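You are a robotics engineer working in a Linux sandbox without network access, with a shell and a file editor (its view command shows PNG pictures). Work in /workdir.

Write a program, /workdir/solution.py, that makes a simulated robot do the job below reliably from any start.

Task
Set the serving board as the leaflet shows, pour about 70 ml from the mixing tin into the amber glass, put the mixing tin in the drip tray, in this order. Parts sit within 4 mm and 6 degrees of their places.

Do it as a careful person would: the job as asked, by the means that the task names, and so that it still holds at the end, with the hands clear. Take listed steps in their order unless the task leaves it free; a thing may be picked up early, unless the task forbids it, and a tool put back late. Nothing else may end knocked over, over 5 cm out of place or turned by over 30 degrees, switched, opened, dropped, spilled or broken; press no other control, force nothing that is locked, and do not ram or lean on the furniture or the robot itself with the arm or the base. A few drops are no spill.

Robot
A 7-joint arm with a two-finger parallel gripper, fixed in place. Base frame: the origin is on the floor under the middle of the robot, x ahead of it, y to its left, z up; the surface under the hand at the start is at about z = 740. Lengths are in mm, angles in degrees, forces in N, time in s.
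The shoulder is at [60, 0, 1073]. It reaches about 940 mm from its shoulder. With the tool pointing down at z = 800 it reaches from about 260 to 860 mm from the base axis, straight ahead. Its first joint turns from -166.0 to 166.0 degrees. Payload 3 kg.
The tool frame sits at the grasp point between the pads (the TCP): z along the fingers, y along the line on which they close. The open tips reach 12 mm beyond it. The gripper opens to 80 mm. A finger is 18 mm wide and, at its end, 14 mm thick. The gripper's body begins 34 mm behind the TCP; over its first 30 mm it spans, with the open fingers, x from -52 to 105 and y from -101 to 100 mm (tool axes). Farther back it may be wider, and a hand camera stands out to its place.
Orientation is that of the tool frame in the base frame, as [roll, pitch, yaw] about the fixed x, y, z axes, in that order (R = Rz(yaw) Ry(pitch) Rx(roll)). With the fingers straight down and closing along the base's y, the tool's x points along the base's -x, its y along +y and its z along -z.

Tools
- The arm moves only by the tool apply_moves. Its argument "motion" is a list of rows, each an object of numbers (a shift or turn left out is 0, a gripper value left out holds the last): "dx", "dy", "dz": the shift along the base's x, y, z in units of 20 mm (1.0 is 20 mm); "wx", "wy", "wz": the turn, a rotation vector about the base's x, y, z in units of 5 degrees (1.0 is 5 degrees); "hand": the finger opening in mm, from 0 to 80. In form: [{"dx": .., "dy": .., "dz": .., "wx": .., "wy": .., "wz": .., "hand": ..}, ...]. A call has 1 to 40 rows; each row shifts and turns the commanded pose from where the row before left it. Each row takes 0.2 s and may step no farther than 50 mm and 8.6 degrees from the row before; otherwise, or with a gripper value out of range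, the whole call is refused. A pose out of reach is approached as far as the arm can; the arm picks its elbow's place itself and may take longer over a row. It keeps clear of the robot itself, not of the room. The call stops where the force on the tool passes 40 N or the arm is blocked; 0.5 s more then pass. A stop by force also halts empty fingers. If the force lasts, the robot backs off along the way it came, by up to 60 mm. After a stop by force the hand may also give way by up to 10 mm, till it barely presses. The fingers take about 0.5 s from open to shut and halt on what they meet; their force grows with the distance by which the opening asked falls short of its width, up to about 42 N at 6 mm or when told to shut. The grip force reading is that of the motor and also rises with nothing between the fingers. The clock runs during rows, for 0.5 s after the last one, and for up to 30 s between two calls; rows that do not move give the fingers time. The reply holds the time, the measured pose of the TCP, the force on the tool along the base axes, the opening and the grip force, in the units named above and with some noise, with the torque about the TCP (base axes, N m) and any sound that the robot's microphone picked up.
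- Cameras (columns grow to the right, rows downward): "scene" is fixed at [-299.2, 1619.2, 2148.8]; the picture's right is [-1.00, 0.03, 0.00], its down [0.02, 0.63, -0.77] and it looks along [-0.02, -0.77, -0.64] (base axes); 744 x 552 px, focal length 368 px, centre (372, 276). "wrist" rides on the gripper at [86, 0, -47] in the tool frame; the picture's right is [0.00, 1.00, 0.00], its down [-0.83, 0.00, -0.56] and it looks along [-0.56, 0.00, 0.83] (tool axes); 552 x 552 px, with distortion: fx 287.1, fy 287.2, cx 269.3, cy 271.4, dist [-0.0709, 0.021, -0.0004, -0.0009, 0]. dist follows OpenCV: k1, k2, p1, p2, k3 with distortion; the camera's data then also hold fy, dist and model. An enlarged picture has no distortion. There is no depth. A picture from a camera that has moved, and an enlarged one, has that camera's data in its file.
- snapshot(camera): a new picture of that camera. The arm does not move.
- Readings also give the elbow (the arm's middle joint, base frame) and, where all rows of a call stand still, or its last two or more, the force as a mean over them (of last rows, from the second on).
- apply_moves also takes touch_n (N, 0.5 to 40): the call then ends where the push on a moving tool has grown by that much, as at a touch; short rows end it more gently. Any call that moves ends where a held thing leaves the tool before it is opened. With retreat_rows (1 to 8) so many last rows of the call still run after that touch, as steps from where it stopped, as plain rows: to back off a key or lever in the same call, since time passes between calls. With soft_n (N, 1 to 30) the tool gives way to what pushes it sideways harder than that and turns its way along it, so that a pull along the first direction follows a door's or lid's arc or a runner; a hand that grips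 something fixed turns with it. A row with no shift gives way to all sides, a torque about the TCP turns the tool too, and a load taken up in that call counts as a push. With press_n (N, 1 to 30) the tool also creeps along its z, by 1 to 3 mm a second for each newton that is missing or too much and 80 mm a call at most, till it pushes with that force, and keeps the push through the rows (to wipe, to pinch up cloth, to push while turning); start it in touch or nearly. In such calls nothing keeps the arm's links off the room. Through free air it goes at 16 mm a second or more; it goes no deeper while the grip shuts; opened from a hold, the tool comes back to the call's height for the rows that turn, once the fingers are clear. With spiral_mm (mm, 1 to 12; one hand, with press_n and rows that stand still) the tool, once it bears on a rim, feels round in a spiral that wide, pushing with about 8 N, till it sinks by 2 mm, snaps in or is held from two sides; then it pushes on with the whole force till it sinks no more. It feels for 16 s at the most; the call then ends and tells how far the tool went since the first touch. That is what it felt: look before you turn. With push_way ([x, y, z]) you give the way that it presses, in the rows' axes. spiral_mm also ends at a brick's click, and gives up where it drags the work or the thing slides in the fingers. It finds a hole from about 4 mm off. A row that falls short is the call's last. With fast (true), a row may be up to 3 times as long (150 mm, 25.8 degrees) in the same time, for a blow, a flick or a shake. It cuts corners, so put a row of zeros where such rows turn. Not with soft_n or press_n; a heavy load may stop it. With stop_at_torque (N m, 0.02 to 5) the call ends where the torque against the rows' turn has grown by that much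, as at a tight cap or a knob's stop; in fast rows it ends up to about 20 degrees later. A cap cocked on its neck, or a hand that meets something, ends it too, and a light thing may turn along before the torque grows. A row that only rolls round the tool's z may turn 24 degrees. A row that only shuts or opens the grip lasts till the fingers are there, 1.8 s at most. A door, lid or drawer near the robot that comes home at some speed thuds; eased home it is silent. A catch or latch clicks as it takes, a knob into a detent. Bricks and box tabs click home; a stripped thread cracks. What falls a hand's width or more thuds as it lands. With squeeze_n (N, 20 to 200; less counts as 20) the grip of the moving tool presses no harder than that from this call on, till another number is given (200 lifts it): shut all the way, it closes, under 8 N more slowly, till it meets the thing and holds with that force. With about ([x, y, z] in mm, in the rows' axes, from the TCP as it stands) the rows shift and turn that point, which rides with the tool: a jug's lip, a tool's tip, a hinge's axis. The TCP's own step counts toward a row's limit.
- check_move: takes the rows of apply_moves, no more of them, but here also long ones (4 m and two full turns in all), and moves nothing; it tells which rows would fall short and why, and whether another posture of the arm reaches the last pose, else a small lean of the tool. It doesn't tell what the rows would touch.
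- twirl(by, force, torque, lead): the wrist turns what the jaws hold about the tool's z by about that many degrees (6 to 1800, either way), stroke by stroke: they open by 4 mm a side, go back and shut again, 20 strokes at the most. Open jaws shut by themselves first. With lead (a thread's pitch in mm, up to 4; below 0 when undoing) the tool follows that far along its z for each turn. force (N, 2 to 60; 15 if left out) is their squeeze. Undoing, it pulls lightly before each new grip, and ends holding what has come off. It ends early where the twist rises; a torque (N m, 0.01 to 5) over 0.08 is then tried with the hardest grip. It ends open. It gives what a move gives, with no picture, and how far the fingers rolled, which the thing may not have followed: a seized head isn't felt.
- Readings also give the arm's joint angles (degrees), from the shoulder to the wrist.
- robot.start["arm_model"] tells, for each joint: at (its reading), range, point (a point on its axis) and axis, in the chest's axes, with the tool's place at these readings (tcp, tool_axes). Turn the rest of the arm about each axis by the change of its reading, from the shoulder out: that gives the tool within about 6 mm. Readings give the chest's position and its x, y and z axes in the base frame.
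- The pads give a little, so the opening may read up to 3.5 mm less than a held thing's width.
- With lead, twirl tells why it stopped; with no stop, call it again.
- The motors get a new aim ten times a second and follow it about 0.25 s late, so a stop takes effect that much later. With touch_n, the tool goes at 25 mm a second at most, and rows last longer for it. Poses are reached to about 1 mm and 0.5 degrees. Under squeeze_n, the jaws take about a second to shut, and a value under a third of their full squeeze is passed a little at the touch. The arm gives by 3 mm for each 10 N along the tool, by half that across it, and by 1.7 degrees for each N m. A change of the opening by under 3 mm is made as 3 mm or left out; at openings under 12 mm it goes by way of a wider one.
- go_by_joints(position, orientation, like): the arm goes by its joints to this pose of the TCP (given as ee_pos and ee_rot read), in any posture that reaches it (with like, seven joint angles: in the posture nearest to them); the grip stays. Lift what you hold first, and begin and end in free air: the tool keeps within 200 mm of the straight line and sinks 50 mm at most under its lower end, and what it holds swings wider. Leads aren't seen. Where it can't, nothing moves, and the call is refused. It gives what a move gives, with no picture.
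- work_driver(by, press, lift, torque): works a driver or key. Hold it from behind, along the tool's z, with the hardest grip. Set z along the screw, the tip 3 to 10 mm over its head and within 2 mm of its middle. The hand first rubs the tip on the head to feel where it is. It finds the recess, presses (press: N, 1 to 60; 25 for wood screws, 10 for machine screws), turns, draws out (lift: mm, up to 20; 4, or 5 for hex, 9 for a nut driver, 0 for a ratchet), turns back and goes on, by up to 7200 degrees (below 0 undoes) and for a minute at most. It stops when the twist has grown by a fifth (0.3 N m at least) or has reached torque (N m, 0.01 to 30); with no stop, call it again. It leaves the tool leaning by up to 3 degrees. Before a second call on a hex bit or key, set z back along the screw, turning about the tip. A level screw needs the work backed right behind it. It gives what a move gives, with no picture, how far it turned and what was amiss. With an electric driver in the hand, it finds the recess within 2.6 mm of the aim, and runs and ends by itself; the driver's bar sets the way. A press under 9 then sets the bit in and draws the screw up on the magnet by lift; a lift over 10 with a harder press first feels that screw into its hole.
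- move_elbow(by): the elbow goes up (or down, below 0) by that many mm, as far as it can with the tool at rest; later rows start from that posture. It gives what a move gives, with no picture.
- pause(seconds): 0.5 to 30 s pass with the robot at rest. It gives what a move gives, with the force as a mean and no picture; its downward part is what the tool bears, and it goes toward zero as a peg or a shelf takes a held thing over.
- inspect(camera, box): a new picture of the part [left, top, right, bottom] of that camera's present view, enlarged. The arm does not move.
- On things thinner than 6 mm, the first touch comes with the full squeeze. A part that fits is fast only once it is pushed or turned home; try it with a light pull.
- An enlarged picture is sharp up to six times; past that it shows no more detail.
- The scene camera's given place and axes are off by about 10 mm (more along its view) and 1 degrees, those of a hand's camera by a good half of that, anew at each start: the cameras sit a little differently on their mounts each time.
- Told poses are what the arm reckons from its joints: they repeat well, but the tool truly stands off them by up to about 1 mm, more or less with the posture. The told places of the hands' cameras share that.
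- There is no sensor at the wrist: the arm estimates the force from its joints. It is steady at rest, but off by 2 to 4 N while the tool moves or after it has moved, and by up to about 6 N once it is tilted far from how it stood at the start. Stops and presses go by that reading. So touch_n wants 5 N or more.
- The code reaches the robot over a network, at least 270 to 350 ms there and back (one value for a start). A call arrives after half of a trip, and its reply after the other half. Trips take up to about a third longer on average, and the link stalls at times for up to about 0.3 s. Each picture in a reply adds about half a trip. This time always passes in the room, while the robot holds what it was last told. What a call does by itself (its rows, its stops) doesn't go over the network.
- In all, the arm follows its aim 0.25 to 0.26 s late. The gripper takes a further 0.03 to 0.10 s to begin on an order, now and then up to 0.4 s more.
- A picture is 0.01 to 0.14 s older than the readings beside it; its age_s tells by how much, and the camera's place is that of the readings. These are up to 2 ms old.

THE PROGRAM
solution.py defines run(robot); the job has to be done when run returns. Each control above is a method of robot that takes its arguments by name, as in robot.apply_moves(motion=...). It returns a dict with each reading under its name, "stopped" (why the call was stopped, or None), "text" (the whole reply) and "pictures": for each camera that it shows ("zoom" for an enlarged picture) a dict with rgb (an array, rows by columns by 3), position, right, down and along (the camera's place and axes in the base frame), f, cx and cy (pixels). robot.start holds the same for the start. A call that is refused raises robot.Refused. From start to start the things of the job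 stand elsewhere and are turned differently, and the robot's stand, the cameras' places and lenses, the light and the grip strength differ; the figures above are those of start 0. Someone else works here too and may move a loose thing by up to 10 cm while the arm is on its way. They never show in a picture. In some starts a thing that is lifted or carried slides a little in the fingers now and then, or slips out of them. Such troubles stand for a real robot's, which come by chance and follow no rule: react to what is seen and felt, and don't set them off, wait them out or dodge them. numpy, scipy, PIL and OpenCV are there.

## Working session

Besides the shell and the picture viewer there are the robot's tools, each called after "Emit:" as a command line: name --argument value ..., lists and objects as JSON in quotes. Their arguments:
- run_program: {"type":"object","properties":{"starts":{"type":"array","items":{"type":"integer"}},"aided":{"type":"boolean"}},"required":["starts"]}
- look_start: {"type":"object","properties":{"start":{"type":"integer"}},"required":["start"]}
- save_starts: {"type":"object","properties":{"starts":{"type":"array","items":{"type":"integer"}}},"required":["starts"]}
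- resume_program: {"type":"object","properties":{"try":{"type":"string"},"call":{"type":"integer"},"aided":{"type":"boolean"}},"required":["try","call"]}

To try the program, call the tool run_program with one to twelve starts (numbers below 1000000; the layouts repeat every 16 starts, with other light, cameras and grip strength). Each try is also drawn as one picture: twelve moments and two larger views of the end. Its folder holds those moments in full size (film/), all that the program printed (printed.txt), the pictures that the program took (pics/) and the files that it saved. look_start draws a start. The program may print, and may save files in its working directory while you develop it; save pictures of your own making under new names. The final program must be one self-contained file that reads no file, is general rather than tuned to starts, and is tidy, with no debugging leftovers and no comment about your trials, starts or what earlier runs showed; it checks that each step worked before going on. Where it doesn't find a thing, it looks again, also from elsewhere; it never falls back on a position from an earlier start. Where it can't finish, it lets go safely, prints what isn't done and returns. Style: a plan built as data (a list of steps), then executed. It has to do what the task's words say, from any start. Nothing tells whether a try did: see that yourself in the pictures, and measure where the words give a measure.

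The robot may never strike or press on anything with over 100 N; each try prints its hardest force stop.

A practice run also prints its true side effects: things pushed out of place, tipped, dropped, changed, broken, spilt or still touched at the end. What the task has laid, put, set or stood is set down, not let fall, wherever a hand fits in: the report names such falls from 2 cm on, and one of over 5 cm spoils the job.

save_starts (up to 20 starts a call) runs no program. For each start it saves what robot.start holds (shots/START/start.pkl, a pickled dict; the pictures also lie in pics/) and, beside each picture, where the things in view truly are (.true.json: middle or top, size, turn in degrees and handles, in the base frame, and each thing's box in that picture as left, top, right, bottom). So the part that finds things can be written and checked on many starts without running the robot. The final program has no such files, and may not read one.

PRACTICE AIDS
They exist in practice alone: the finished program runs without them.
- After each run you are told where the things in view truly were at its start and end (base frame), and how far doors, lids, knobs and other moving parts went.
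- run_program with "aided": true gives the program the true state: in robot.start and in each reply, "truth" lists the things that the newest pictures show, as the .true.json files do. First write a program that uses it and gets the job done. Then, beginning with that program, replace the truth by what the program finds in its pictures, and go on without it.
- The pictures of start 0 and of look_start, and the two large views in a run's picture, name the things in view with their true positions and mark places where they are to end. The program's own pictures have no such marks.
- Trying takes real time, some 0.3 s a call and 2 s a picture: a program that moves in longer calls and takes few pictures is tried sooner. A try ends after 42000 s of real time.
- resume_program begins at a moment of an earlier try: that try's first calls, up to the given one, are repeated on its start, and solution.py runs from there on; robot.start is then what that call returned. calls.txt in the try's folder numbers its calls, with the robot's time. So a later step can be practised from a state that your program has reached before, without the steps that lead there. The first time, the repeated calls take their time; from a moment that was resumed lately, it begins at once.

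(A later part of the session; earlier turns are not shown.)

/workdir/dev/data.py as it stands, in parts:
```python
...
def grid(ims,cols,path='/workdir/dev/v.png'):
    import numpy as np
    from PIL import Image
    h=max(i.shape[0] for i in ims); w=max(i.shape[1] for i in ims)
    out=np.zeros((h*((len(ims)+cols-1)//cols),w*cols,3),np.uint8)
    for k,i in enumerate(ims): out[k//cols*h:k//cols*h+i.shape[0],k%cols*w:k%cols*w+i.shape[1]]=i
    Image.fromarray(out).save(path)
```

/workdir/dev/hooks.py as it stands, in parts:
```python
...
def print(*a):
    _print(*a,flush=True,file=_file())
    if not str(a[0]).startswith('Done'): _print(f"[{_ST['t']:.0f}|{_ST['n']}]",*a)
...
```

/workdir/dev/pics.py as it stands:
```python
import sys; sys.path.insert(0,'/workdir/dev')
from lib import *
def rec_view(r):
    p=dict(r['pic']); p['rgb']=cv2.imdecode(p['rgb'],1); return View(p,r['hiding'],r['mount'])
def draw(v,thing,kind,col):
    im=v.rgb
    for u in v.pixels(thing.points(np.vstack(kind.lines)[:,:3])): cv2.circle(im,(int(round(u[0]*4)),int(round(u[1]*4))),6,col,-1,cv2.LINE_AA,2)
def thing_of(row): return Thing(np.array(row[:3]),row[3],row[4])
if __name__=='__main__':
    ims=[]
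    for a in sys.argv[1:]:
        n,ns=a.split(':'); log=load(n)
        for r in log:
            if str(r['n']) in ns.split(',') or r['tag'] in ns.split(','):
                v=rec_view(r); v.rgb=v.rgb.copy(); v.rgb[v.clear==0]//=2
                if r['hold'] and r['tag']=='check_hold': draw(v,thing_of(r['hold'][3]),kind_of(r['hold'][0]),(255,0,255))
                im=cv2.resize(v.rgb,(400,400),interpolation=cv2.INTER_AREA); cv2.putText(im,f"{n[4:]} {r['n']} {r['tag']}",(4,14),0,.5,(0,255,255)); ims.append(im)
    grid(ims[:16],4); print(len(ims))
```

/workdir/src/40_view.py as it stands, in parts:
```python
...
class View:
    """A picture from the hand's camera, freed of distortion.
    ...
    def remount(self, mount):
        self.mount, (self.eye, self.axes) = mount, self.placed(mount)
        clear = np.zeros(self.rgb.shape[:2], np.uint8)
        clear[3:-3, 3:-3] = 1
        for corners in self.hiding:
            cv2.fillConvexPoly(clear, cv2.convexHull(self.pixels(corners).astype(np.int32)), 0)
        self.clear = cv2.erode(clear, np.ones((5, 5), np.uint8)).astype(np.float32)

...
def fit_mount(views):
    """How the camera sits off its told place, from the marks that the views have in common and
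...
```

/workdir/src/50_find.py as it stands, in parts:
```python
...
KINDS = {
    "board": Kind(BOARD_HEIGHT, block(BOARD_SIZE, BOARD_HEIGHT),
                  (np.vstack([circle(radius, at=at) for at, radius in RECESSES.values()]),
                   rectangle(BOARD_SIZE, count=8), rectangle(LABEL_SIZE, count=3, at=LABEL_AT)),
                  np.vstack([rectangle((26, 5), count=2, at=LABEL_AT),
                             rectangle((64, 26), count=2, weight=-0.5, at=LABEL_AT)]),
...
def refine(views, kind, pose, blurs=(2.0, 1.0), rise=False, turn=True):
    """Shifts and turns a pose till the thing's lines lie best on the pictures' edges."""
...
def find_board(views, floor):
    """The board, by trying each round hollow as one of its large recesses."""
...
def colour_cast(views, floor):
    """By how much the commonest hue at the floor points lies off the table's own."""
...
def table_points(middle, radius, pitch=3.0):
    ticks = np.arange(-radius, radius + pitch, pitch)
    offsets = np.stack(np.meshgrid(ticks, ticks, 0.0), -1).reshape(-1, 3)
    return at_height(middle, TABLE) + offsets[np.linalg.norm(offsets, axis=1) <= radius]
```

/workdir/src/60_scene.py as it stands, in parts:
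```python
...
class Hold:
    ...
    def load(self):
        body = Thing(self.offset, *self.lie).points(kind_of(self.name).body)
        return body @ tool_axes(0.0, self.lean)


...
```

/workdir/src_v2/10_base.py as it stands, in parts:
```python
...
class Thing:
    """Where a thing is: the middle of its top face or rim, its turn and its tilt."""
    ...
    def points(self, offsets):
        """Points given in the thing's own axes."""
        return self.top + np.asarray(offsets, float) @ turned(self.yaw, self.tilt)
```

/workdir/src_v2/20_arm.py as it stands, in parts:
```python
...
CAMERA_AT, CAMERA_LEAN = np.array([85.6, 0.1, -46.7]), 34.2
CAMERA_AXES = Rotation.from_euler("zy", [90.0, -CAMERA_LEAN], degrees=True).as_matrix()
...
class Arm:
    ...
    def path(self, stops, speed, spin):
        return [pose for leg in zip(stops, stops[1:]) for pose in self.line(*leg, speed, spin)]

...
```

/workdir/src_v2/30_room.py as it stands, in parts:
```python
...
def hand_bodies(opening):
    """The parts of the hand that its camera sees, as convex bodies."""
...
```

Emit:
run_program --starts '[96,98,99,100,101,102,103,110]'

```text
start 96: the program ran to its end; ended at 1226 s after 631 calls; force stops 0; side effects: none; picture: runs/042_start96/film.png
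truly, at the start (base frame, mm): serving board middle [634.0, 179.0, 752.0], turned -86.0 degrees; amber glass middle [755.0, 392.0, 810.0], turned -177.0 degrees; soda glass middle [752.0, 201.0, 810.0], turned -73.0 degrees; ice block middle [478.0, 461.0, 758.0], turned -104.0 degrees; ice block middle [463.0, 403.0, 758.0], turned -104.0 degrees; ice block middle [536.0, 447.0, 758.0], turned -104.0 degrees; ice block middle [522.0, 389.0, 758.0], turned -104.0 degrees; ice block middle [594.0, 433.0, 758.0], turned -104.0 degrees; ice block middle [580.0, 374.0, 758.0], turned -104.0 degrees; cone strainer middle [481.0, -72.0, 758.0], turned 8.0 degrees; garnish lime middle [449.0, 139.0, 752.0], turned 168.0 degrees; mixing tin middle [564.0, -85.0, 803.0], turned 4.0 degrees; serve drips top [797.0, 37.0, 744.0], turned 173.0 degrees
truly, at the end (base frame, mm): serving board middle [634.0, 179.0, 752.0], turned -86.0 degrees; amber glass middle [645.0, 161.0, 822.0], turned -147.0 degrees; soda glass middle [639.0, 259.0, 822.0], turned -170.0 degrees; ice block middle [639.0, 257.0, 778.0], turned 4.0 degrees; ice block middle [637.0, 258.0, 836.0], turned -86.0 degrees; cone strainer middle [645.0, 161.0, 884.0], turned 154.0 degrees; garnish lime middle [651.0, 87.0, 764.0], turned 81.0 degrees; mixing tin middle [796.0, 37.0, 807.0], turned 20.0 degrees; serve drips top [797.0, 37.0, 744.0], turned 173.0 degrees; shipping label middle [728.0, -200.0, 815.0], turned -90.0 degrees; drip tray middle [797.0, 37.0, 746.0], turned 173.0 degrees; label feeder middle [761.0, -200.0, 777.0], turned -90.0 degrees; leaflet middle [973.0, 175.0, 873.0], turned -89.0 degrees; bitters box middle [595.0, -155.0, 756.0], turned -90.0 degrees; dried rosemary box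 middle [595.0, -232.0, 753.0], turned -90.0 degrees; strainer rest middle [472.0, -7.0, 760.0], turned -67.0 degrees
Done: the soda glass in the end recess.
Done: the amber glass in the middle recess.
Done: ice block 1 into the amber glass.
Done: a square stack of 1 in the amber glass.
Done: ice block 2 into the amber glass.
Trouble with a square stack of 2 in the amber glass: a move ended early (stopped in row 3: the held thing left the tool; the commanded pose is now the measured one).
Done: a square stack of 2 in the amber glass.
Done: ice block 3 into the amber glass.
Done: a square stack of 3 in the amber glass.
Trouble with ice block 1 into the soda glass: the ice block 4 is not where it was.
Done: ice block 1 into the soda glass.
Done: a square stack of 1 in the soda glass.
Done: ice block 2 into the soda glass.
Done: a square stack of 2 in the soda glass.
Done: ice block 3 into the soda glass.
Done: a square stack of 3 in the soda glass.
Done: the lime in the small recess.
Done: the strainer on the amber glass.
Poured 70 ml.
Done: 70 ml in the amber glass.
Done: the mixing tin in the drip tray.

start 98: the program ran to its end; ended at 968 s after 493 calls; force stops 0; side effects: none; picture: runs/042_start98/film.png
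truly, at the start (base frame, mm): serving board middle [214.0, 567.0, 752.0], turned -45.0 degrees; amber glass middle [316.0, 664.0, 810.0], turned 50.0 degrees; soda glass middle [122.0, 471.0, 810.0], turned 77.0 degrees; ice block middle [-36.0, 683.0, 758.0], turned -38.0 degrees; ice block middle [11.0, 647.0, 758.0], turned -38.0 degrees; ice block middle [0.0, 731.0, 758.0], turned -38.0 degrees; ice block middle [48.0, 694.0, 758.0], turned -38.0 degrees; ice block middle [37.0, 778.0, 758.0], turned -38.0 degrees; ice block middle [84.0, 742.0, 758.0], turned -38.0 degrees; cone strainer middle [325.0, 411.0, 762.0], turned -140.0 degrees; garnish lime middle [403.0, 595.0, 752.0], turned 105.0 degrees; mixing tin middle [382.0, 341.0, 803.0], turned -48.0 degrees; serve drips top [431.0, 443.0, 744.0], turned 46.0 degrees
truly, at the end (base frame, mm): serving board middle [214.0, 567.0, 752.0], turned -45.0 degrees; amber glass middle [234.0, 560.0, 822.0], turned -174.0 degrees; soda glass middle [164.0, 632.0, 822.0], turned 81.0 degrees; ice block middle [165.0, 631.0, 836.0], turned -43.0 degrees; ice block middle [165.0, 631.0, 778.0], turned -43.0 degrees; ice block middle [165.0, 631.0, 807.0], turned 48.0 degrees; cone strainer middle [235.0, 560.0, 884.0], turned 100.0 degrees; garnish lime middle [287.0, 509.0, 764.0], turned -150.0 degrees; mixing tin middle [431.0, 445.0, 807.0], turned 115.0 degrees; serve drips top [431.0, 443.0, 744.0], turned 46.0 degrees; drip tray middle [431.0, 443.0, 746.0], turned 46.0 degrees; strainer rest middle [276.0, 346.0, 760.0], turned -45.0 degrees; shipping label middle [585.0, 373.0, 815.0], turned -45.0 degrees; bitters box middle [460.0, 311.0, 756.0], turned -45.0 degrees; whiskey stones box middle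 [382.0, 233.0, 753.0], turned -45.0 degrees; label feeder middle [609.0, 397.0, 777.0], turned -45.0 degrees
Done: the soda glass in the end recess.
Done: the amber glass in the middle recess.
Done: ice block 1 into the amber glass.
Done: a square stack of 1 in the amber glass.
Done: ice block 2 into the amber glass.
Done: a square stack of 2 in the amber glass.
Done: ice block 3 into the amber glass.
Done: a square stack of 3 in the amber glass.
Done: ice block 1 into the soda glass.
Done: a square stack of 1 in the soda glass.
Done: ice block 2 into the soda glass.
Done: a square stack of 2 in the soda glass.
Done: ice block 3 into the soda glass.
Done: a square stack of 3 in the soda glass.
Done: the lime in the small recess.
Done: the strainer on the amber glass.
Poured 71 ml.
Done: 70 ml in the amber glass.
Done: the mixing tin in the drip tray.

start 99: the program ran to its end; ended at 902 s after 475 calls; force stops 0; side effects: none; picture: runs/042_start99/film.png
truly, at the start (base frame, mm): serving board middle [349.0, 605.0, 752.0], turned -44.0 degrees; amber glass middle [336.0, 463.0, 810.0], turned -72.0 degrees; soda glass middle [300.0, 833.0, 810.0], turned -91.0 degrees; ice block middle [93.0, 694.0, 758.0], turned -39.0 degrees; ice block middle [140.0, 656.0, 758.0], turned -39.0 degrees; ice block middle [130.0, 741.0, 758.0], turned -39.0 degrees; ice block middle [177.0, 703.0, 758.0], turned -39.0 degrees; ice block middle [168.0, 787.0, 758.0], turned -39.0 degrees; ice block middle [215.0, 750.0, 758.0], turned -39.0 degrees; cone strainer middle [211.0, 588.0, 762.0], turned 72.0 degrees; garnish lime middle [542.0, 471.0, 752.0], turned -154.0 degrees; mixing tin middle [460.0, 785.0, 803.0], turned -14.0 degrees;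 serve drips top [565.0, 628.0, 744.0], turned -66.0 degrees
truly, at the end (base frame, mm): serving board middle [349.0, 605.0, 752.0], turned -44.0 degrees; amber glass middle [371.0, 597.0, 822.0], turned -161.0 degrees; soda glass middle [299.0, 667.0, 822.0], turned -150.0 degrees; ice block middle [298.0, 667.0, 807.0], turned -134.0 degrees; ice block middle [299.0, 666.0, 778.0], turned -134.0 degrees; ice block middle [301.0, 666.0, 836.0], turned 136.0 degrees; cone strainer middle [371.0, 598.0, 884.0], turned 163.0 degrees; garnish lime middle [423.0, 547.0, 764.0], turned 42.0 degrees; mixing tin middle [564.0, 627.0, 807.0], turned 39.0 degrees; serve drips top [565.0, 628.0, 744.0], turned -66.0 degrees; shipping label middle [727.0, 444.0, 815.0], turned -45.0 degrees; drip tray middle [565.0, 628.0, 746.0], turned -66.0 degrees; label feeder middle [750.0, 468.0, 777.0], turned -45.0 degrees; bitters box middle [601.0, 382.0, 756.0], turned -45.0 degrees; strainer rest middle [417.0, 417.0, 760.0], turned -45.0 degrees; dried rosemary box middle [655.0, 328.0, 753.0], turned -45.0 degrees
Done: the soda glass in the end recess.
Done: the amber glass in the middle recess.
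Done: ice block 1 into the amber glass.
Done: a square stack of 1 in the amber glass.
Done: ice block 2 into the amber glass.
Done: a square stack of 2 in the amber glass.
Done: ice block 3 into the amber glass.
Done: a square stack of 3 in the amber glass.
Done: ice block 1 into the soda glass.
Done: a square stack of 1 in the soda glass.
Done: ice block 2 into the soda glass.
Done: a square stack of 2 in the soda glass.
Done: ice block 3 into the soda glass.
Done: a square stack of 3 in the soda glass.
Done: the lime in the small recess.
Done: the strainer on the amber glass.
Poured 68 ml.
Done: 70 ml in the amber glass.
Done: the mixing tin in the drip tray.

start 100: the program ran to its end; ended at 1064 s after 554 calls; force stops 0; side effects: none; picture: runs/042_start100/film.png
truly, at the start (base frame, mm): serving board middle [297.0, 540.0, 752.0], turned -45.0 degrees; amber glass middle [463.0, 549.0, 810.0], turned -3.0 degrees; soda glass middle [395.0, 636.0, 810.0], turned -95.0 degrees; ice block middle [78.0, 663.0, 758.0], turned -44.0 degrees; ice block middle [121.0, 621.0, 758.0], turned -44.0 degrees; ice block middle [119.0, 706.0, 758.0], turned -44.0 degrees; ice block middle [162.0, 665.0, 758.0], turned -44.0 degrees; ice block middle [161.0, 749.0, 758.0], turned -44.0 degrees; ice block middle [204.0, 708.0, 758.0], turned -44.0 degrees; cone strainer middle [521.0, 467.0, 762.0], turned 103.0 degrees; garnish lime middle [274.0, 368.0, 752.0], turned -37.0 degrees; mixing tin middle [216.0, 442.0, 803.0], turned 130.0 degrees; serve drips top [587.0, 433.0, 744.0], turned 144.0 degrees
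truly, at the end (base frame, mm): serving board middle [297.0, 540.0, 752.0], turned -45.0 degrees; amber glass middle [318.0, 533.0, 822.0], turned -33.0 degrees; soda glass middle [249.0, 603.0, 822.0], turned 175.0 degrees; ice block middle [247.0, 603.0, 836.0], turned -45.0 degrees; cone strainer middle [317.0, 533.0, 884.0], turned 88.0 degrees; mixing tin middle [587.0, 433.0, 807.0], turned 45.0 degrees; serve drips top [587.0, 433.0, 744.0], turned 144.0 degrees; shipping label middle [692.0, 338.0, 815.0], turned -45.0 degrees; label feeder middle [715.0, 361.0, 777.0], turned -45.0 degrees; rosemary tuft middle [604.0, 429.0, 763.0], turned 97.0 degrees; drip tray middle [587.0, 433.0, 746.0], turned 144.0 degrees; bitters box middle [566.0, 276.0, 756.0], turned -45.0 degrees; dried rosemary box middle [620.0, 221.0, 753.0], turned -45.0 degrees; whiskey stones box middle [488.0, 198.0, 753.0], turned -45.0 degrees; brown carton left top flap middle [787.0, 157.0, 748.0], turned to 0.0 degrees (shut 90.0, open 0.0); cane sugar box middle [547.0, 139.0, 755.0], turned -45.0 degrees
truly, parts that move: brown carton left top flap turns from 90 (shut) to 0 (open) degrees: 0 at the start, 0 to 0 on the way, 0 at the end
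Done: the soda glass in the end recess.
Done: the amber glass in the middle recess.
Done: ice block 1 into the amber glass.
Done: a square stack of 1 in the amber glass.
Done: ice block 2 into the amber glass.
Done: a square stack of 2 in the amber glass.
Done: ice block 3 into the amber glass.
Done: a square stack of 3 in the amber glass.
Done: ice block 1 into the soda glass.
Done: a square stack of 1 in the soda glass.
Done: ice block 2 into the soda glass.
Done: a square stack of 2 in the soda glass.
Done: ice block 3 into the soda glass.
Done: a square stack of 3 in the soda glass.
Done: the lime in the small recess.
Done: the strainer on the amber glass.
Poured 71 ml.
Done: 70 ml in the amber glass.
Done: the mixing tin in the drip tray.

start 101: the program ran to its end; ended at 977 s after 489 calls; force stops 0; side effects: none; picture: runs/042_start101/film.png
truly, at the start (base frame, mm): serving board middle [263.0, 641.0, 752.0], turned -42.0 degrees; amber glass middle [361.0, 737.0, 810.0], turned 19.0 degrees; soda glass middle [181.0, 568.0, 810.0], turned 33.0 degrees; ice block middle [21.0, 766.0, 758.0], turned -51.0 degrees; ice block middle [59.0, 719.0, 758.0], turned -51.0 degrees; ice block middle [68.0, 803.0, 758.0], turned -51.0 degrees; ice block middle [106.0, 757.0, 758.0], turned -51.0 degrees; ice block middle [115.0, 841.0, 758.0], turned -51.0 degrees; ice block middle [152.0, 794.0, 758.0], turned -51.0 degrees; cone strainer middle [449.0, 425.0, 762.0], turned -78.0 degrees; garnish lime middle [257.0, 479.0, 752.0], turned -52.0 degrees; mixing tin middle [440.0, 550.0, 803.0], turned 73.0 degrees; serve drips top [519.0, 648.0, 744.0], turned -45.0 degrees
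truly, at the end (base frame, mm): serving board middle [263.0, 641.0, 752.0], turned -42.0 degrees; amber glass middle [285.0, 636.0, 822.0], turned 126.0 degrees; soda glass middle [210.0, 702.0, 822.0], turned 125.0 degrees; ice block middle [211.0, 703.0, 778.0], turned -44.0 degrees; ice block middle [211.0, 703.0, 807.0], turned 46.0 degrees; ice block middle [210.0, 701.0, 836.0], turned 49.0 degrees; cone strainer middle [286.0, 636.0, 884.0], turned 104.0 degrees; garnish lime middle [338.0, 587.0, 764.0], turned 14.0 degrees; mixing tin middle [519.0, 650.0, 807.0], turned -73.0 degrees; serve drips top [519.0, 648.0, 744.0], turned -45.0 degrees; drip tray middle [519.0, 648.0, 746.0], turned -45.0 degrees; shipping label middle [656.0, 444.0, 815.0], turned -45.0 degrees; leaflet middle [544.0, 888.0, 873.0], turned -45.0 degrees; strainer rest middle [346.0, 417.0, 760.0], turned -45.0 degrees; label feeder middle [679.0, 468.0, 777.0], turned -45.0 degrees; bitters box middle [530.0, 382.0, 756.0], turned -45.0 degrees
Done: the soda glass in the end recess.
Done: the amber glass in the middle recess.
Done: ice block 1 into the amber glass.
Done: a square stack of 1 in the amber glass.
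Done: ice block 2 into the amber glass.
Done: a square stack of 2 in the amber glass.
Done: ice block 3 into the amber glass.
Done: a square stack of 3 in the amber glass.
Done: ice block 1 into the soda glass.
Done: a square stack of 1 in the soda glass.
Done: ice block 2 into the soda glass.
Done: a square stack of 2 in the soda glass.
Trouble with ice block 3 into the soda glass: the ice block 1 has shifted.
Done: ice block 3 into the soda glass.
Done: a square stack of 3 in the soda glass.
Trouble with the lime in the small recess: the lime is not where it should be.
Done: the lime in the small recess.
Done: the strainer on the amber glass.
Poured 71 ml.
Done: 70 ml in the amber glass.
Done: the mixing tin in the drip tray.

start 102: the program ran to its end; ended at 1190 s after 621 calls; force stops 0; side effects: none; picture: runs/042_start102/film.png
truly, at the start (base frame, mm): serving board middle [319.0, 462.0, 752.0], turned -49.0 degrees; amber glass middle [380.0, 735.0, 810.0], turned -129.0 degrees; soda glass middle [471.0, 554.0, 810.0], turned -179.0 degrees; ice block middle [84.0, 575.0, 758.0], turned -33.0 degrees; ice block middle [134.0, 542.0, 758.0], turned -33.0 degrees; ice block middle [117.0, 625.0, 758.0], turned -33.0 degrees; ice block middle [167.0, 593.0, 758.0], turned -33.0 degrees; ice block middle [150.0, 676.0, 758.0], turned -33.0 degrees; ice block middle [200.0, 643.0, 758.0], turned -33.0 degrees; cone strainer middle [434.0, 191.0, 762.0], turned -172.0 degrees; garnish lime middle [184.0, 441.0, 752.0], turned -148.0 degrees; mixing tin middle [532.0, 299.0, 803.0], turned 130.0 degrees; serve drips top [565.0, 433.0, 744.0], turned -29.0 degrees
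truly, at the end (base frame, mm): serving board middle [319.0, 462.0, 752.0], turned -49.0 degrees; amber glass middle [339.0, 453.0, 822.0], turned 6.0 degrees; soda glass middle [275.0, 531.0, 822.0], turned -101.0 degrees; ice block middle [275.0, 531.0, 836.0], turned -47.0 degrees; cone strainer middle [339.0, 454.0, 884.0], turned -131.0 degrees; garnish lime middle [388.0, 398.0, 764.0], turned -168.0 degrees; mixing tin middle [565.0, 433.0, 807.0], turned 143.0 degrees; serve drips top [565.0, 433.0, 744.0], turned -29.0 degrees; shipping label middle [727.0, 303.0, 815.0], turned -45.0 degrees; drip tray middle [565.0, 433.0, 746.0], turned -29.0 degrees; label feeder middle [750.0, 326.0, 777.0], turned -45.0 degrees; leaflet middle [561.0, 788.0, 873.0], turned -51.0 degrees; bitters box middle [601.0, 241.0, 756.0], turned -45.0 degrees; strainer rest middle [417.0, 276.0, 760.0], turned -45.0 degrees; dried rosemary box middle [655.0, 186.0, 753.0], turned -45.0 degrees
Done: the soda glass in the end recess.
Trouble with the amber glass in the middle recess: the amber glass stands off its place.
Trouble with the amber glass in the middle recess: the amber glass stands off its place.
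Done: the amber glass in the middle recess.
Done: ice block 1 into the amber glass.
Done: a square stack of 1 in the amber glass.
Done: ice block 2 into the amber glass.
Done: a square stack of 2 in the amber glass.
Done: ice block 3 into the amber glass.
Done: a square stack of 3 in the amber glass.
Done: ice block 1 into the soda glass.
Done: a square stack of 1 in the soda glass.
Done: ice block 2 into the soda glass.
Done: a square stack of 2 in the soda glass.
Done: ice block 3 into the soda glass.
Done: a square stack of 3 in the soda glass.
Done: the lime in the small recess.
Done: the strainer on the amber glass.
Poured 71 ml.
Done: 70 ml in the amber glass.
Done: the mixing tin in the drip tray.

start 103: the program ran to its end; ended at 1130 s after 607 calls; force stops 0; side effects: none; picture: runs/042_start103/film.png
truly, at the start (base frame, mm): serving board middle [307.0, 477.0, 752.0], turned -45.0 degrees; amber glass middle [358.0, 641.0, 810.0], turned 65.0 degrees; soda glass middle [209.0, 409.0, 810.0], turned -72.0 degrees; ice block middle [70.0, 580.0, 758.0], turned -45.0 degrees; ice block middle [113.0, 537.0, 758.0], turned -45.0 degrees; ice block middle [113.0, 622.0, 758.0], turned -45.0 degrees; ice block middle [155.0, 580.0, 758.0], turned -45.0 degrees; ice block middle [155.0, 665.0, 758.0], turned -45.0 degrees; ice block middle [198.0, 622.0, 758.0], turned -45.0 degrees; cone strainer middle [603.0, 387.0, 762.0], turned -120.0 degrees; garnish lime middle [402.0, 527.0, 752.0], turned -49.0 degrees; mixing tin middle [494.0, 304.0, 803.0], turned -42.0 degrees; serve drips top [594.0, 419.0, 744.0], turned 140.0 degrees; ice tray middle [134.0, 601.0, 744.0], turned -45.0 degrees
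truly, at the end (base frame, mm): serving board middle [307.0, 477.0, 752.0], turned -45.0 degrees; amber glass middle [329.0, 470.0, 822.0], turned -7.0 degrees; soda glass middle [258.0, 541.0, 822.0], turned -71.0 degrees; ice block middle [258.0, 539.0, 807.0], turned -132.0 degrees; ice block middle [258.0, 539.0, 778.0], turned -42.0 degrees; ice block middle [259.0, 539.0, 836.0], turned -43.0 degrees; cone strainer middle [329.0, 471.0, 884.0], turned -59.0 degrees; garnish lime middle [379.0, 419.0, 764.0], turned -124.0 degrees; mixing tin middle [598.0, 419.0, 807.0], turned 28.0 degrees; serve drips top [596.0, 419.0, 744.0], turned 140.0 degrees; drip tray middle [596.0, 419.0, 746.0], turned 140.0 degrees; shipping label middle [691.0, 268.0, 815.0], turned -45.0 degrees; leaflet middle [550.0, 739.0, 873.0], turned -48.0 degrees; label feeder middle [715.0, 291.0, 777.0], turned -45.0 degrees; bitters box middle [566.0, 205.0, 756.0], turned -45.0 degrees; strainer rest middle [382.0, 241.0, 760.0], turned -45.0 degrees
Done: the soda glass in the end recess.
Done: the amber glass in the middle recess.
Done: ice block 1 into the amber glass.
Done: a square stack of 1 in the amber glass.
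Done: ice block 2 into the amber glass.
Trouble with a square stack of 2 in the amber glass: a move ended early (stopped in row 3: the held thing left the tool; the commanded pose is now the measured one).
Done: a square stack of 2 in the amber glass.
Trouble with ice block 3 into the amber glass: the ice block 2 is not where it was.
Done: ice block 3 into the amber glass.
Done: a square stack of 3 in the amber glass.
Done: ice block 1 into the soda glass.
Done: a square stack of 1 in the soda glass.
Done: ice block 2 into the soda glass.
Done: a square stack of 2 in the soda glass.
Done: ice block 3 into the soda glass.
Done: a square stack of 3 in the soda glass.
Done: the lime in the small recess.
Done: the strainer on the amber glass.
Poured 70 ml.
Done: 70 ml in the amber glass.
Done: the mixing tin in the drip tray.

start 110: the program ran to its end; ended at 830 s after 444 calls; force stops 0; side effects: none; picture: runs/042_start110/film.png
truly, at the start (base frame, mm): serving board middle [351.0, 520.0, 752.0], turned -44.0 degrees; amber glass middle [479.0, 552.0, 810.0], turned -10.0 degrees; soda glass middle [435.0, 628.0, 810.0], turned 136.0 degrees; ice block middle [80.0, 618.0, 758.0], turned -48.0 degrees; ice block middle [121.0, 573.0, 758.0], turned -48.0 degrees; ice block middle [124.0, 658.0, 758.0], turned -48.0 degrees; ice block middle [165.0, 614.0, 758.0], turned -48.0 degrees; ice block middle [169.0, 699.0, 758.0], turned -48.0 degrees; ice block middle [209.0, 654.0, 758.0], turned -48.0 degrees; cone strainer middle [385.0, 294.0, 758.0], turned -61.0 degrees; garnish lime middle [205.0, 468.0, 752.0], turned -77.0 degrees; mixing tin middle [465.0, 348.0, 803.0], turned -61.0 degrees; serve drips top [612.0, 472.0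, 744.0], turned -124.0 degrees
truly, at the end (base frame, mm): serving board middle [351.0, 520.0, 752.0], turned -44.0 degrees; amber glass middle [372.0, 514.0, 822.0], turned -173.0 degrees; soda glass middle [300.0, 582.0, 822.0], turned 48.0 degrees; cone strainer middle [371.0, 514.0, 884.0], turned 136.0 degrees; garnish lime middle [424.0, 464.0, 764.0], turned 149.0 degrees; mixing tin middle [610.0, 473.0, 807.0], turned -132.0 degrees; serve drips top [612.0, 472.0, 744.0], turned -124.0 degrees; shipping label middle [691.0, 338.0, 815.0], turned -45.0 degrees; label feeder middle [715.0, 362.0, 777.0], turned -45.0 degrees; drip tray middle [612.0, 472.0, 746.0], turned -124.0 degrees; bitters box middle [566.0, 276.0, 756.0], turned -45.0 degrees; dried rosemary box middle [620.0, 222.0, 753.0], turned -45.0 degrees; whiskey stones box middle [488.0, 198.0, 753.0], turned -45.0 degrees; brown carton left top flap middle [786.0, 158.0, 748.0], turned to 0.0 degrees (shut 90.0, open 0.0); cane sugar box middle [547.0, 140.0, 755.0], turned -45.0 degrees; strainer rest middle [340.0, 337.0, 760.0], turned -45.0 degrees
truly, parts that move: brown carton left top flap turns from 90 (shut) to 0 (open) degrees: 0 at the start, 0 to 0 on the way, 0 at the end
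Done: the soda glass in the end recess.
Done: the amber glass in the middle recess.
Done: ice block 1 into the amber glass.
Done: a square stack of 1 in the amber glass.
Done: ice block 2 into the amber glass.
Done: a square stack of 2 in the amber glass.
Done: ice block 3 into the amber glass.
Done: a square stack of 3 in the amber glass.
Done: ice block 1 into the soda glass.
Done: a square stack of 1 in the soda glass.
Done: ice block 2 into the soda glass.
Done: a square stack of 2 in the soda glass.
Done: ice block 3 into the soda glass.
Done: a square stack of 3 in the soda glass.
Done: the lime in the small recess.
Done: the strainer on the amber glass.
Poured 75 ml.
Done: 70 ml in the amber glass.
Done: the mixing tin in the drip tray.
```

```bash
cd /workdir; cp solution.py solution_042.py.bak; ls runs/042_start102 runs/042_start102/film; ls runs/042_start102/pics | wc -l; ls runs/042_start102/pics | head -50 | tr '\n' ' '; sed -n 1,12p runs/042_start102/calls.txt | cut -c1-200
```

```text
runs/042_start102:
calls.txt
film
film.png
pics
printed.txt
solution.py

runs/042_start102/film:
00_0s.png
01_43s.png
02_88s.png
03_141s.png
04_204s.png
05_306s.png
06_391s.png
07_539s.png
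08_740s.png
09_961s.png
10_1068s.png
11_1190s.png
374
000_scene.json 000_scene.png 000_wrist.json 000_wrist.png 003_wrist.json 003_wrist.png 006_wrist.json 006_wrist.png 010_wrist.json 010_wrist.png 014_wrist.json 014_wrist.png 017_wrist.json 017_wrist.png 019_wrist.json 019_wrist.png 022_wrist.json 022_wrist.png 024_wrist.json 024_wrist.png 027_wrist.json 027_wrist.png 030_wrist.json 030_wrist.png 039_zoom.json 039_zoom.png 043_zoom.json 043_zoom.png 049_zoom.json 049_zoom.png 052_wrist.json 052_wrist.png 054_zoom.json 054_zoom.png 055_zoom.json 055_zoom.png 064_zoom.json 064_zoom.png 065_zoom.json 065_zoom.png 070_wrist.json 070_wrist.png 072_zoom.json 072_zoom.png 074_zoom.json 074_zoom.png 080_zoom.json 080_zoom.png 085_wrist.json 085_wrist.png 1 1.1 s apply_moves
2 5.0 s apply_moves
3 5.3 s snapshot
4 9.1 s apply_moves
5 9.4 s snapshot
6 13.1 s apply_moves
7 15.3 s go_by_joints
8 15.7 s snapshot
9 22.7 s apply_moves
10 26.9 s go_by_joints
11 27.2 s snapshot
12 29.9 s apply_moves
```

View /workdir/runs/042_start110/film.png

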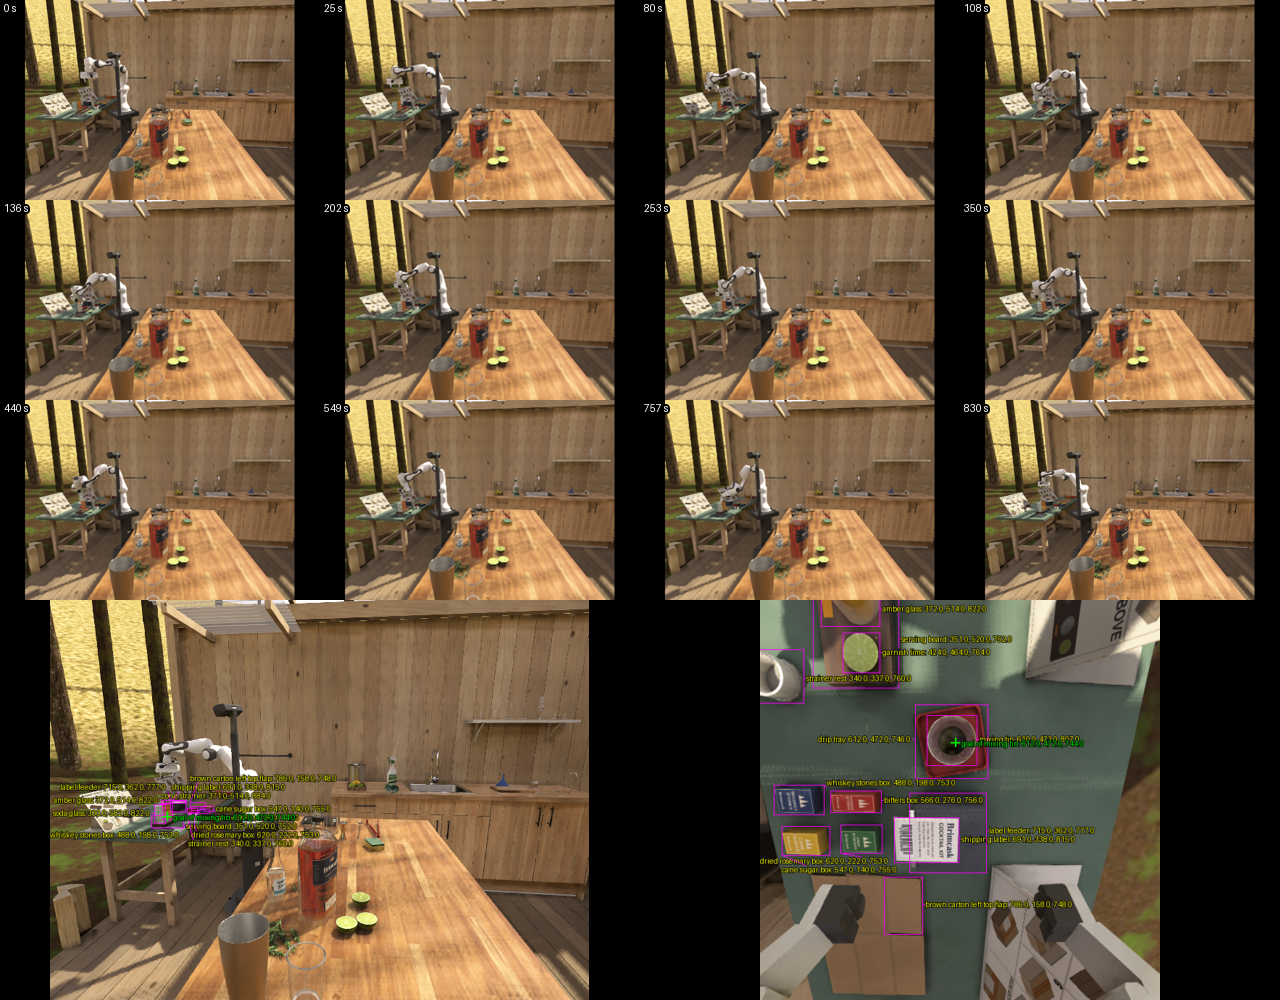

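```bash
cd /workdir && cat runs/042_start102/pics/054_zoom.json; echo; ls runs/042_start102/pics | grep png | sed -n 12,50p | tr '\n' ' '; echo; ls runs/042_start101/pics | grep png | tail -50 | tr '\n' ' '
cat > dev/sheet.py <<'E'
import sys,glob; from data import *
import cv2,numpy as np
from PIL import Image
ims=[]
for a in sys.argv[1:]:
    n,ns=a.split(':'); lo,hi=map(int,ns.split('-'))
    for f in sorted(glob.glob(f'/workdir/runs/{n}/pics/*.png'),key=lambda f:int(f.split('/')[-1].split('_')[0])):
        k=int(f.split('/')[-1].split('_')[0])
        if lo<=k<=hi and 'scene' not in f:
            im=cv2.resize(np.array(Image.open(f).convert('RGB')),(280,280),interpolation=cv2.INTER_AREA); cv2.putText(im,f'{n[4:]} {k}',(4,14),0,.5,(0,255,255)); ims.append(im)
grid(ims[:25],5); print(len(ims))
E
cd dev && python sheet.py 042_start102:70-175
```

```text
{"position": [250.6, 457.6, 1094.3], "right": [-0.9434, 0.3317, -0.0001], "down": [0.302, 0.8592, 0.4131], "along": [0.1371, 0.3896, -0.9107], "f": 278.1, "cx": 275.7, "cy": 262.7, "age_s": 0.027}
030_wrist.png 039_zoom.png 043_zoom.png 049_zoom.png 052_wrist.png 054_zoom.png 055_zoom.png 064_zoom.png 065_zoom.png 070_wrist.png 072_zoom.png 074_zoom.png 080_zoom.png 085_wrist.png 087_zoom.png 089_zoom.png 097_zoom.png 098_zoom.png 102_wrist.png 103_zoom.png 105_wrist.png 106_zoom.png 110_wrist.png 111_zoom.png 113_wrist.png 114_zoom.png 116_wrist.png 117_zoom.png 120_wrist.png 121_zoom.png 123_wrist.png 124_zoom.png 131_zoom.png 135_zoom.png 143_zoom.png 145_wrist.png 147_zoom.png 148_zoom.png 157_zoom.png 
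347_zoom.png 359_zoom.png 362_wrist.png 364_zoom.png 367_zoom.png 374_zoom.png 384_wrist.png 386_zoom.png 388_zoom.png 393_wrist.png 395_wrist.png 397_wrist.png 399_wrist.png 401_wrist.png 403_wrist.png 405_wrist.png 411_zoom.png 415_zoom.png 427_zoom.png 429_wrist.png 431_zoom.png 432_zoom.png 441_zoom.png 442_zoom.png 446_wrist.png 448_zoom.png 450_zoom.png 457_zoom.png 462_wrist.png 464_zoom.png 465_zoom.png 473_zoom.png 477_wrist.png 479_zoom.png 483_zoom.png 490_zoom.png 492_zoom.png 493_zoom.png 497_zoom.png 501_zoom.png 502_zoom.png 512_wrist.png 514_zoom.png 518_zoom.png 525_zoom.png 530_wrist.png 532_zoom.png 533_zoom.png 539_zoom.png 540_zoom.png 40
```

View /workdir/dev/v.png

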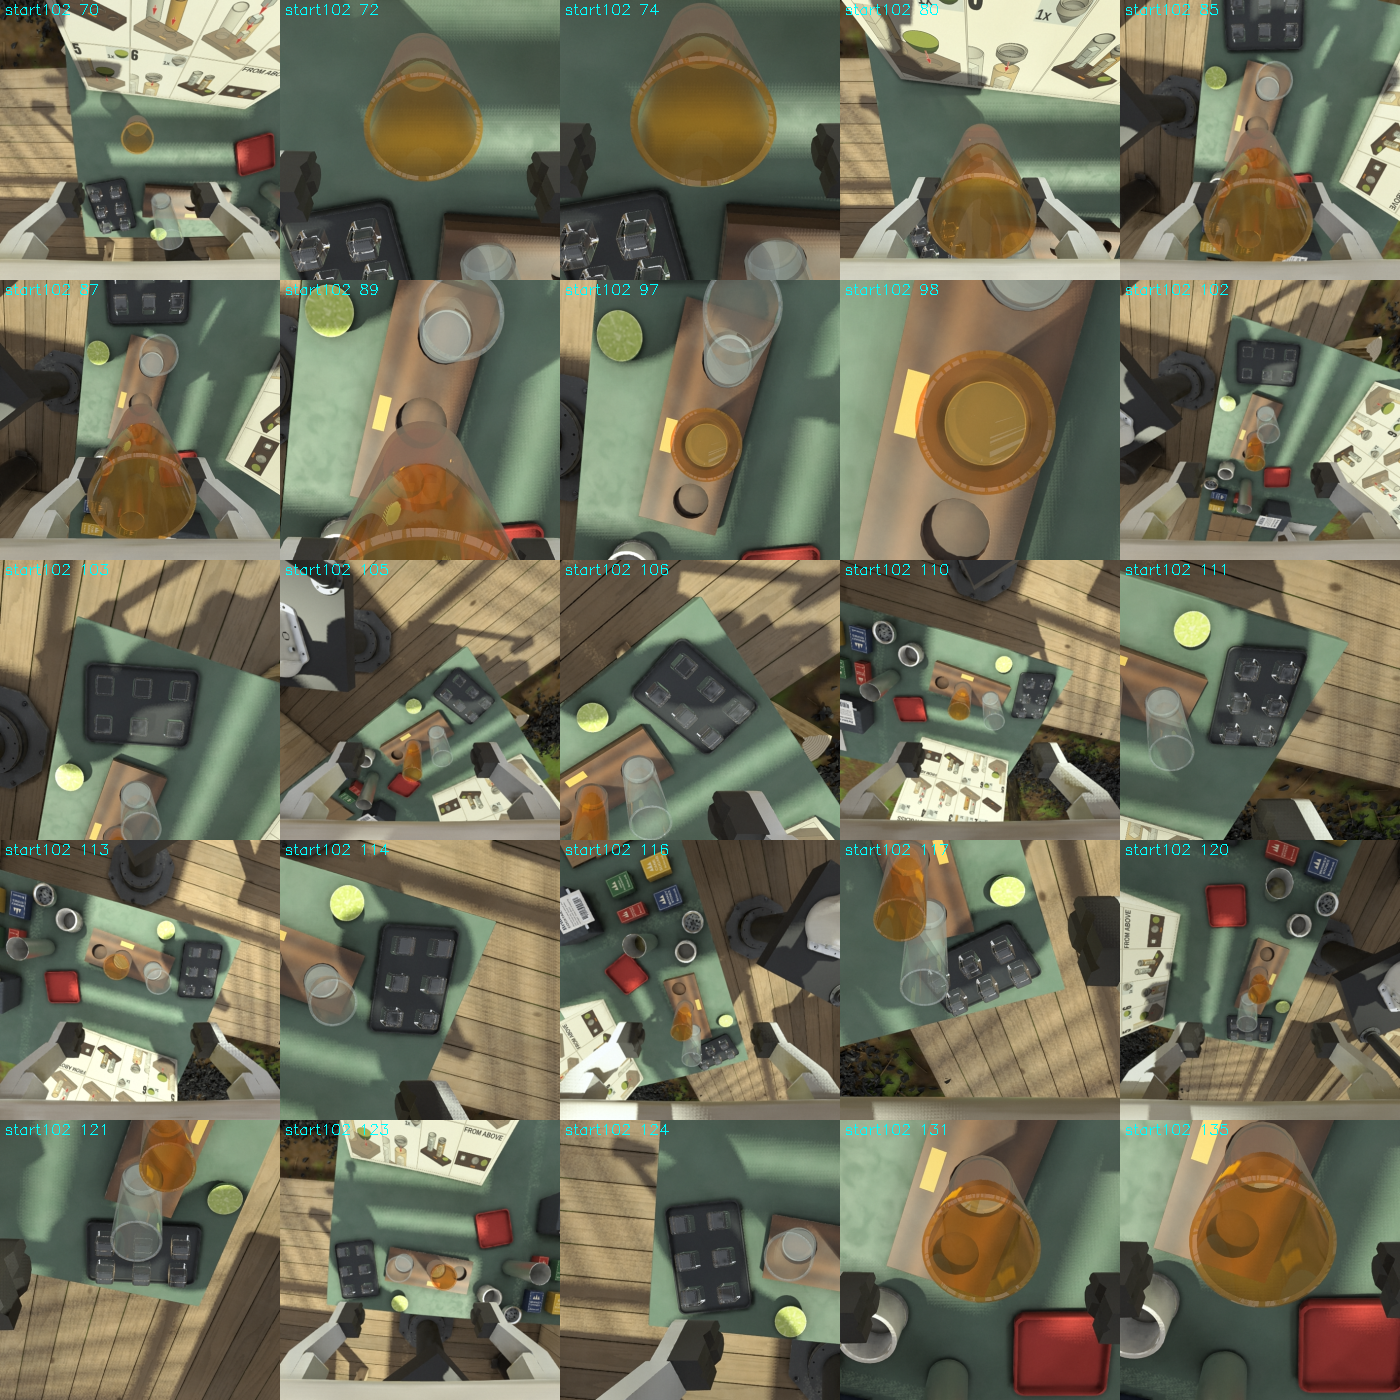

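```bash
cd /workdir/dev && cat > clean.py <<'E'
"""Views from a clean run's pics/ (hand pose is derived from the camera's told place)."""
from pics import *
import json
from replay import FakeRobot
def pic_of(n,k):
    f=[f for f in glob.glob(f'/workdir/runs/{n}/pics/{k:03d}_*.png') if 'scene' not in f][0]
    p=json.load(open(f[:-3]+'json')); p['rgb']=np.array(Image.open(f).convert('RGB')); return p
def calls(n,kind): return sorted(int(f.split('/')[-1].split('_')[0]) for f in glob.glob(f'/workdir/runs/{n}/pics/*_{kind}.png'))
def view(n,k,mount=np.zeros(6),cast=(0.,0.),opening=80.):
    p=pic_of(n,k); hid=[]
    if 'dist' in p:
        A=np.array([p['right'],p['down'],p['along']]).T@CAMERA_AXES.T; pt=np.array(p['position'])-A@CAMERA_AT
        hid=[pt+b@A.T for b in hand_bodies(opening)]
    return View(p,hid,mount,cast)
def setup(n):
    f=f'/workdir/dev/cache/{n}.clean'
    if not os.path.exists(f):
        z=calls(n,'zoom')[0]; ks=[k for k in calls(n,'wrist') if 0<k<z and abs(pic_of(n,k)['position'][2]-1200)<3]
        V=[view(n,k) for k in ks]; m=fit_mount(V)
        for v in V: v.remount(m)
        mid=np.mean([v.eye for v in V],0); b=find_board(V,table_points(mid,330.)); c=colour_cast(V,table_points(b.top,300.))
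        pickle.dump((m,c,b.row),open(f,'wb'))
    m,c,b=pickle.load(open(f,'rb')); return m,c,thing_of(b)
E
python - <<'E'
from clean import *
n='042_start102'; m,c,b=setup(n); print(m,c*100,b.row); k=KINDS['amber glass']
goal=Thing(b.points((20,10,128)))
print(calls(n,'zoom')[:40])
for call in (98,158):
    v=view(n,call,m,c); vb=view(n,call-1,m,c); print('board',refine([vb],KINDS['board'],b.row,(2.,1.,.5)))
    for d in ((0,0,0),(1,0,0),(0,1,0),(-1,0,1),(0,-1,2),(0,0,-2)):
        for rise in (True,False):
            s=refine([v],k,Thing(goal.top+d).row,(2.,1.,.5),rise); print(call,d,rise,s.top-goal.top,round(s.score,2),end=' | ')
        print()
E
```

```text
[-1.1  2.8 -5.3  0.5 -0.1 -0.2] [-3.6 -1.8] [320.  462.9 764.  -49.4   0. ]
[39, 43, 49, 54, 55, 64, 65, 72, 74, 80, 87, 89, 97, 98, 103, 106, 111, 114, 117, 121, 124, 131, 135, 143, 147, 148, 157, 158, 162, 166, 169, 172, 176, 180, 183, 188, 192, 199, 203, 204]
board Thing(top=array([320.6, 462.2, 764. ]), yaw=np.float64(-49.32314916918253), tilt=np.float64(0.0), score=1.1955019235610962)
98 (0, 0, 0) True [ 0.9 -0.1 -0.8] 1.28 | 98 (0, 0, 0) False [ 0.9 -0.1  0. ] 1.27 | 
98 (1, 0, 0) True [ 0.9 -0.1 -0.8] 1.28 | 98 (1, 0, 0) False [ 0.9 -0.1  0. ] 1.27 | 
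98 (0, 1, 0) True [ 0.9 -0.1 -0.8] 1.28 | 98 (0, 1, 0) False [ 0.9 -0.1  0. ] 1.27 | 
98 (-1, 0, 1) True [ 0.9 -0.1 -0.8] 1.28 | 98 (-1, 0, 1) False [ 0.9 -0.2  1. ] 1.25 | 
98 (0, -1, 2) True [ 0.9 -0.1 -0.8] 1.28 | 98 (0, -1, 2) False [ 0.9 -0.2  2. ] 1.22 | 
98 (0, 0, -2) True [ 0.9 -0.1 -0.8] 1.28 | 98 (0, 0, -2) False [ 0.8 -0.1 -2. ] 1.26 | 
board Thing(top=array([320.2, 462.7, 764. ]), yaw=np.float64(-49.32314916918253), tilt=np.float64(0.0), score=1.17448091506958)
158 (0, 0, 0) True [ 1.5  2.1 10. ] 0.99 | 158 (0, 0, 0) False [0.8 0.2 0. ] 1.25 | 
158 (1, 0, 0) True [ 1.5  2.1 10. ] 0.99 | 158 (1, 0, 0) False [0.8 0.2 0. ] 1.25 | 
158 (0, 1, 0) True [ 1.5  2.1 10. ] 0.99 | 158 (0, 1, 0) False [0.8 0.2 0. ] 1.25 | 
158 (-1, 0, 1) True [ 1.5  2.1 10. ] 0.99 | 158 (-1, 0, 1) False [0.8 0.2 1. ] 1.22 | 
158 (0, -1, 2) True [ 1.5  2.1 10. ] 0.99 | 158 (0, -1, 2) False [0.8 0.2 2. ] 1.18 | 
158 (0, 0, -2) True [ 1.5  2.1 10. ] 0.99 | 158 (0, 0, -2) False [ 0.8  0.4 -2. ] 1.24 | 
```

```bash
cd /workdir/dev && python - <<'E'
from clean import *
n='042_start101'; m,c,b=setup(n); print(m,c*100,b.row); k=KINDS['lime']
print(calls(n,'zoom')[-40:]); print(calls(n,'wrist')[-20:])
E
python sheet.py 042_start101:384-442; sed -n 384,394p ../runs/042_start101/calls.txt | tr '\n' ';'; grep -B6 -A3 "lime is not where" ../runs/040_start61/trace.txt | cut -c1-200
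```

```text
[-0.8  0.  -8.4 -0.4 -0.7 -0.6] [3.9 0.7] [262.7 641.4 764.  -42.2   0. ]
[306, 310, 326, 332, 335, 347, 359, 364, 367, 374, 386, 388, 411, 415, 427, 431, 432, 441, 442, 448, 450, 457, 464, 465, 473, 479, 483, 490, 492, 493, 497, 501, 502, 514, 518, 525, 532, 533, 539, 540]
[286, 304, 324, 330, 345, 362, 384, 393, 395, 397, 399, 401, 403, 405, 429, 446, 462, 477, 512, 530]
18
384 764.0 s apply_moves;385 764.3 s inspect;386 765.0 s inspect;387 767.1 s apply_moves;388 768.1 s apply_moves;389 769.1 s apply_moves;390 772.3 s apply_moves;391 773.6 s apply_moves;392 776.9 s apply_moves;393 779.1 s apply_moves;394 779.5 s inspect;Done: ice block 3 into the soda glass.
   [666|326] block down 0.97 0.0,0.0/3 true 2,-1/-0 1,-1/-0 1,1/1
   [666|326] ice [([2.0, -0.9, -44.0], 0, 0), ([0.6, -0.8, -15.0], 0, 0), ([0.8, 0.6, 14.0], 1, 0)]
Done: a square stack of 3 in the soda glass.
   [666|326] take lime [-0.  -0.  -4.9] lean -20 turn 124 lie (0.0, 0.0)
   [680|331] examine lime 1.43 [226.6 493.3 763.5   0.    0. ]  err [-0.4  0.3 -0.2] yaw 39 tilt 0
Trouble with the lime in the small recess: the lime is not where it should be.
   [717|348] survey mount [-3.9 -1.9 -2.1  0.1 -0.7 -0.4] {'board': 1.07, 'driay': 1.25, 'iceay': 1.2, 'sodss': 0.0, 'ambss': 0.0, 'limme': 1.33, 'mixin': 1.18, 'strer': 1.13, 'strst': 1.16}
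   [717|348] take mixing tin [ 0.   0.  18.6] lean 10 turn -179 lie (0.0, 0.0)
   [750|351] joints [ 63.  12. -21. 105.   4.  74.  -4.] [ 45.  12.  -1. 105.   0.  74.  -1.] [ 0.7 -0.3 -0.2]
```

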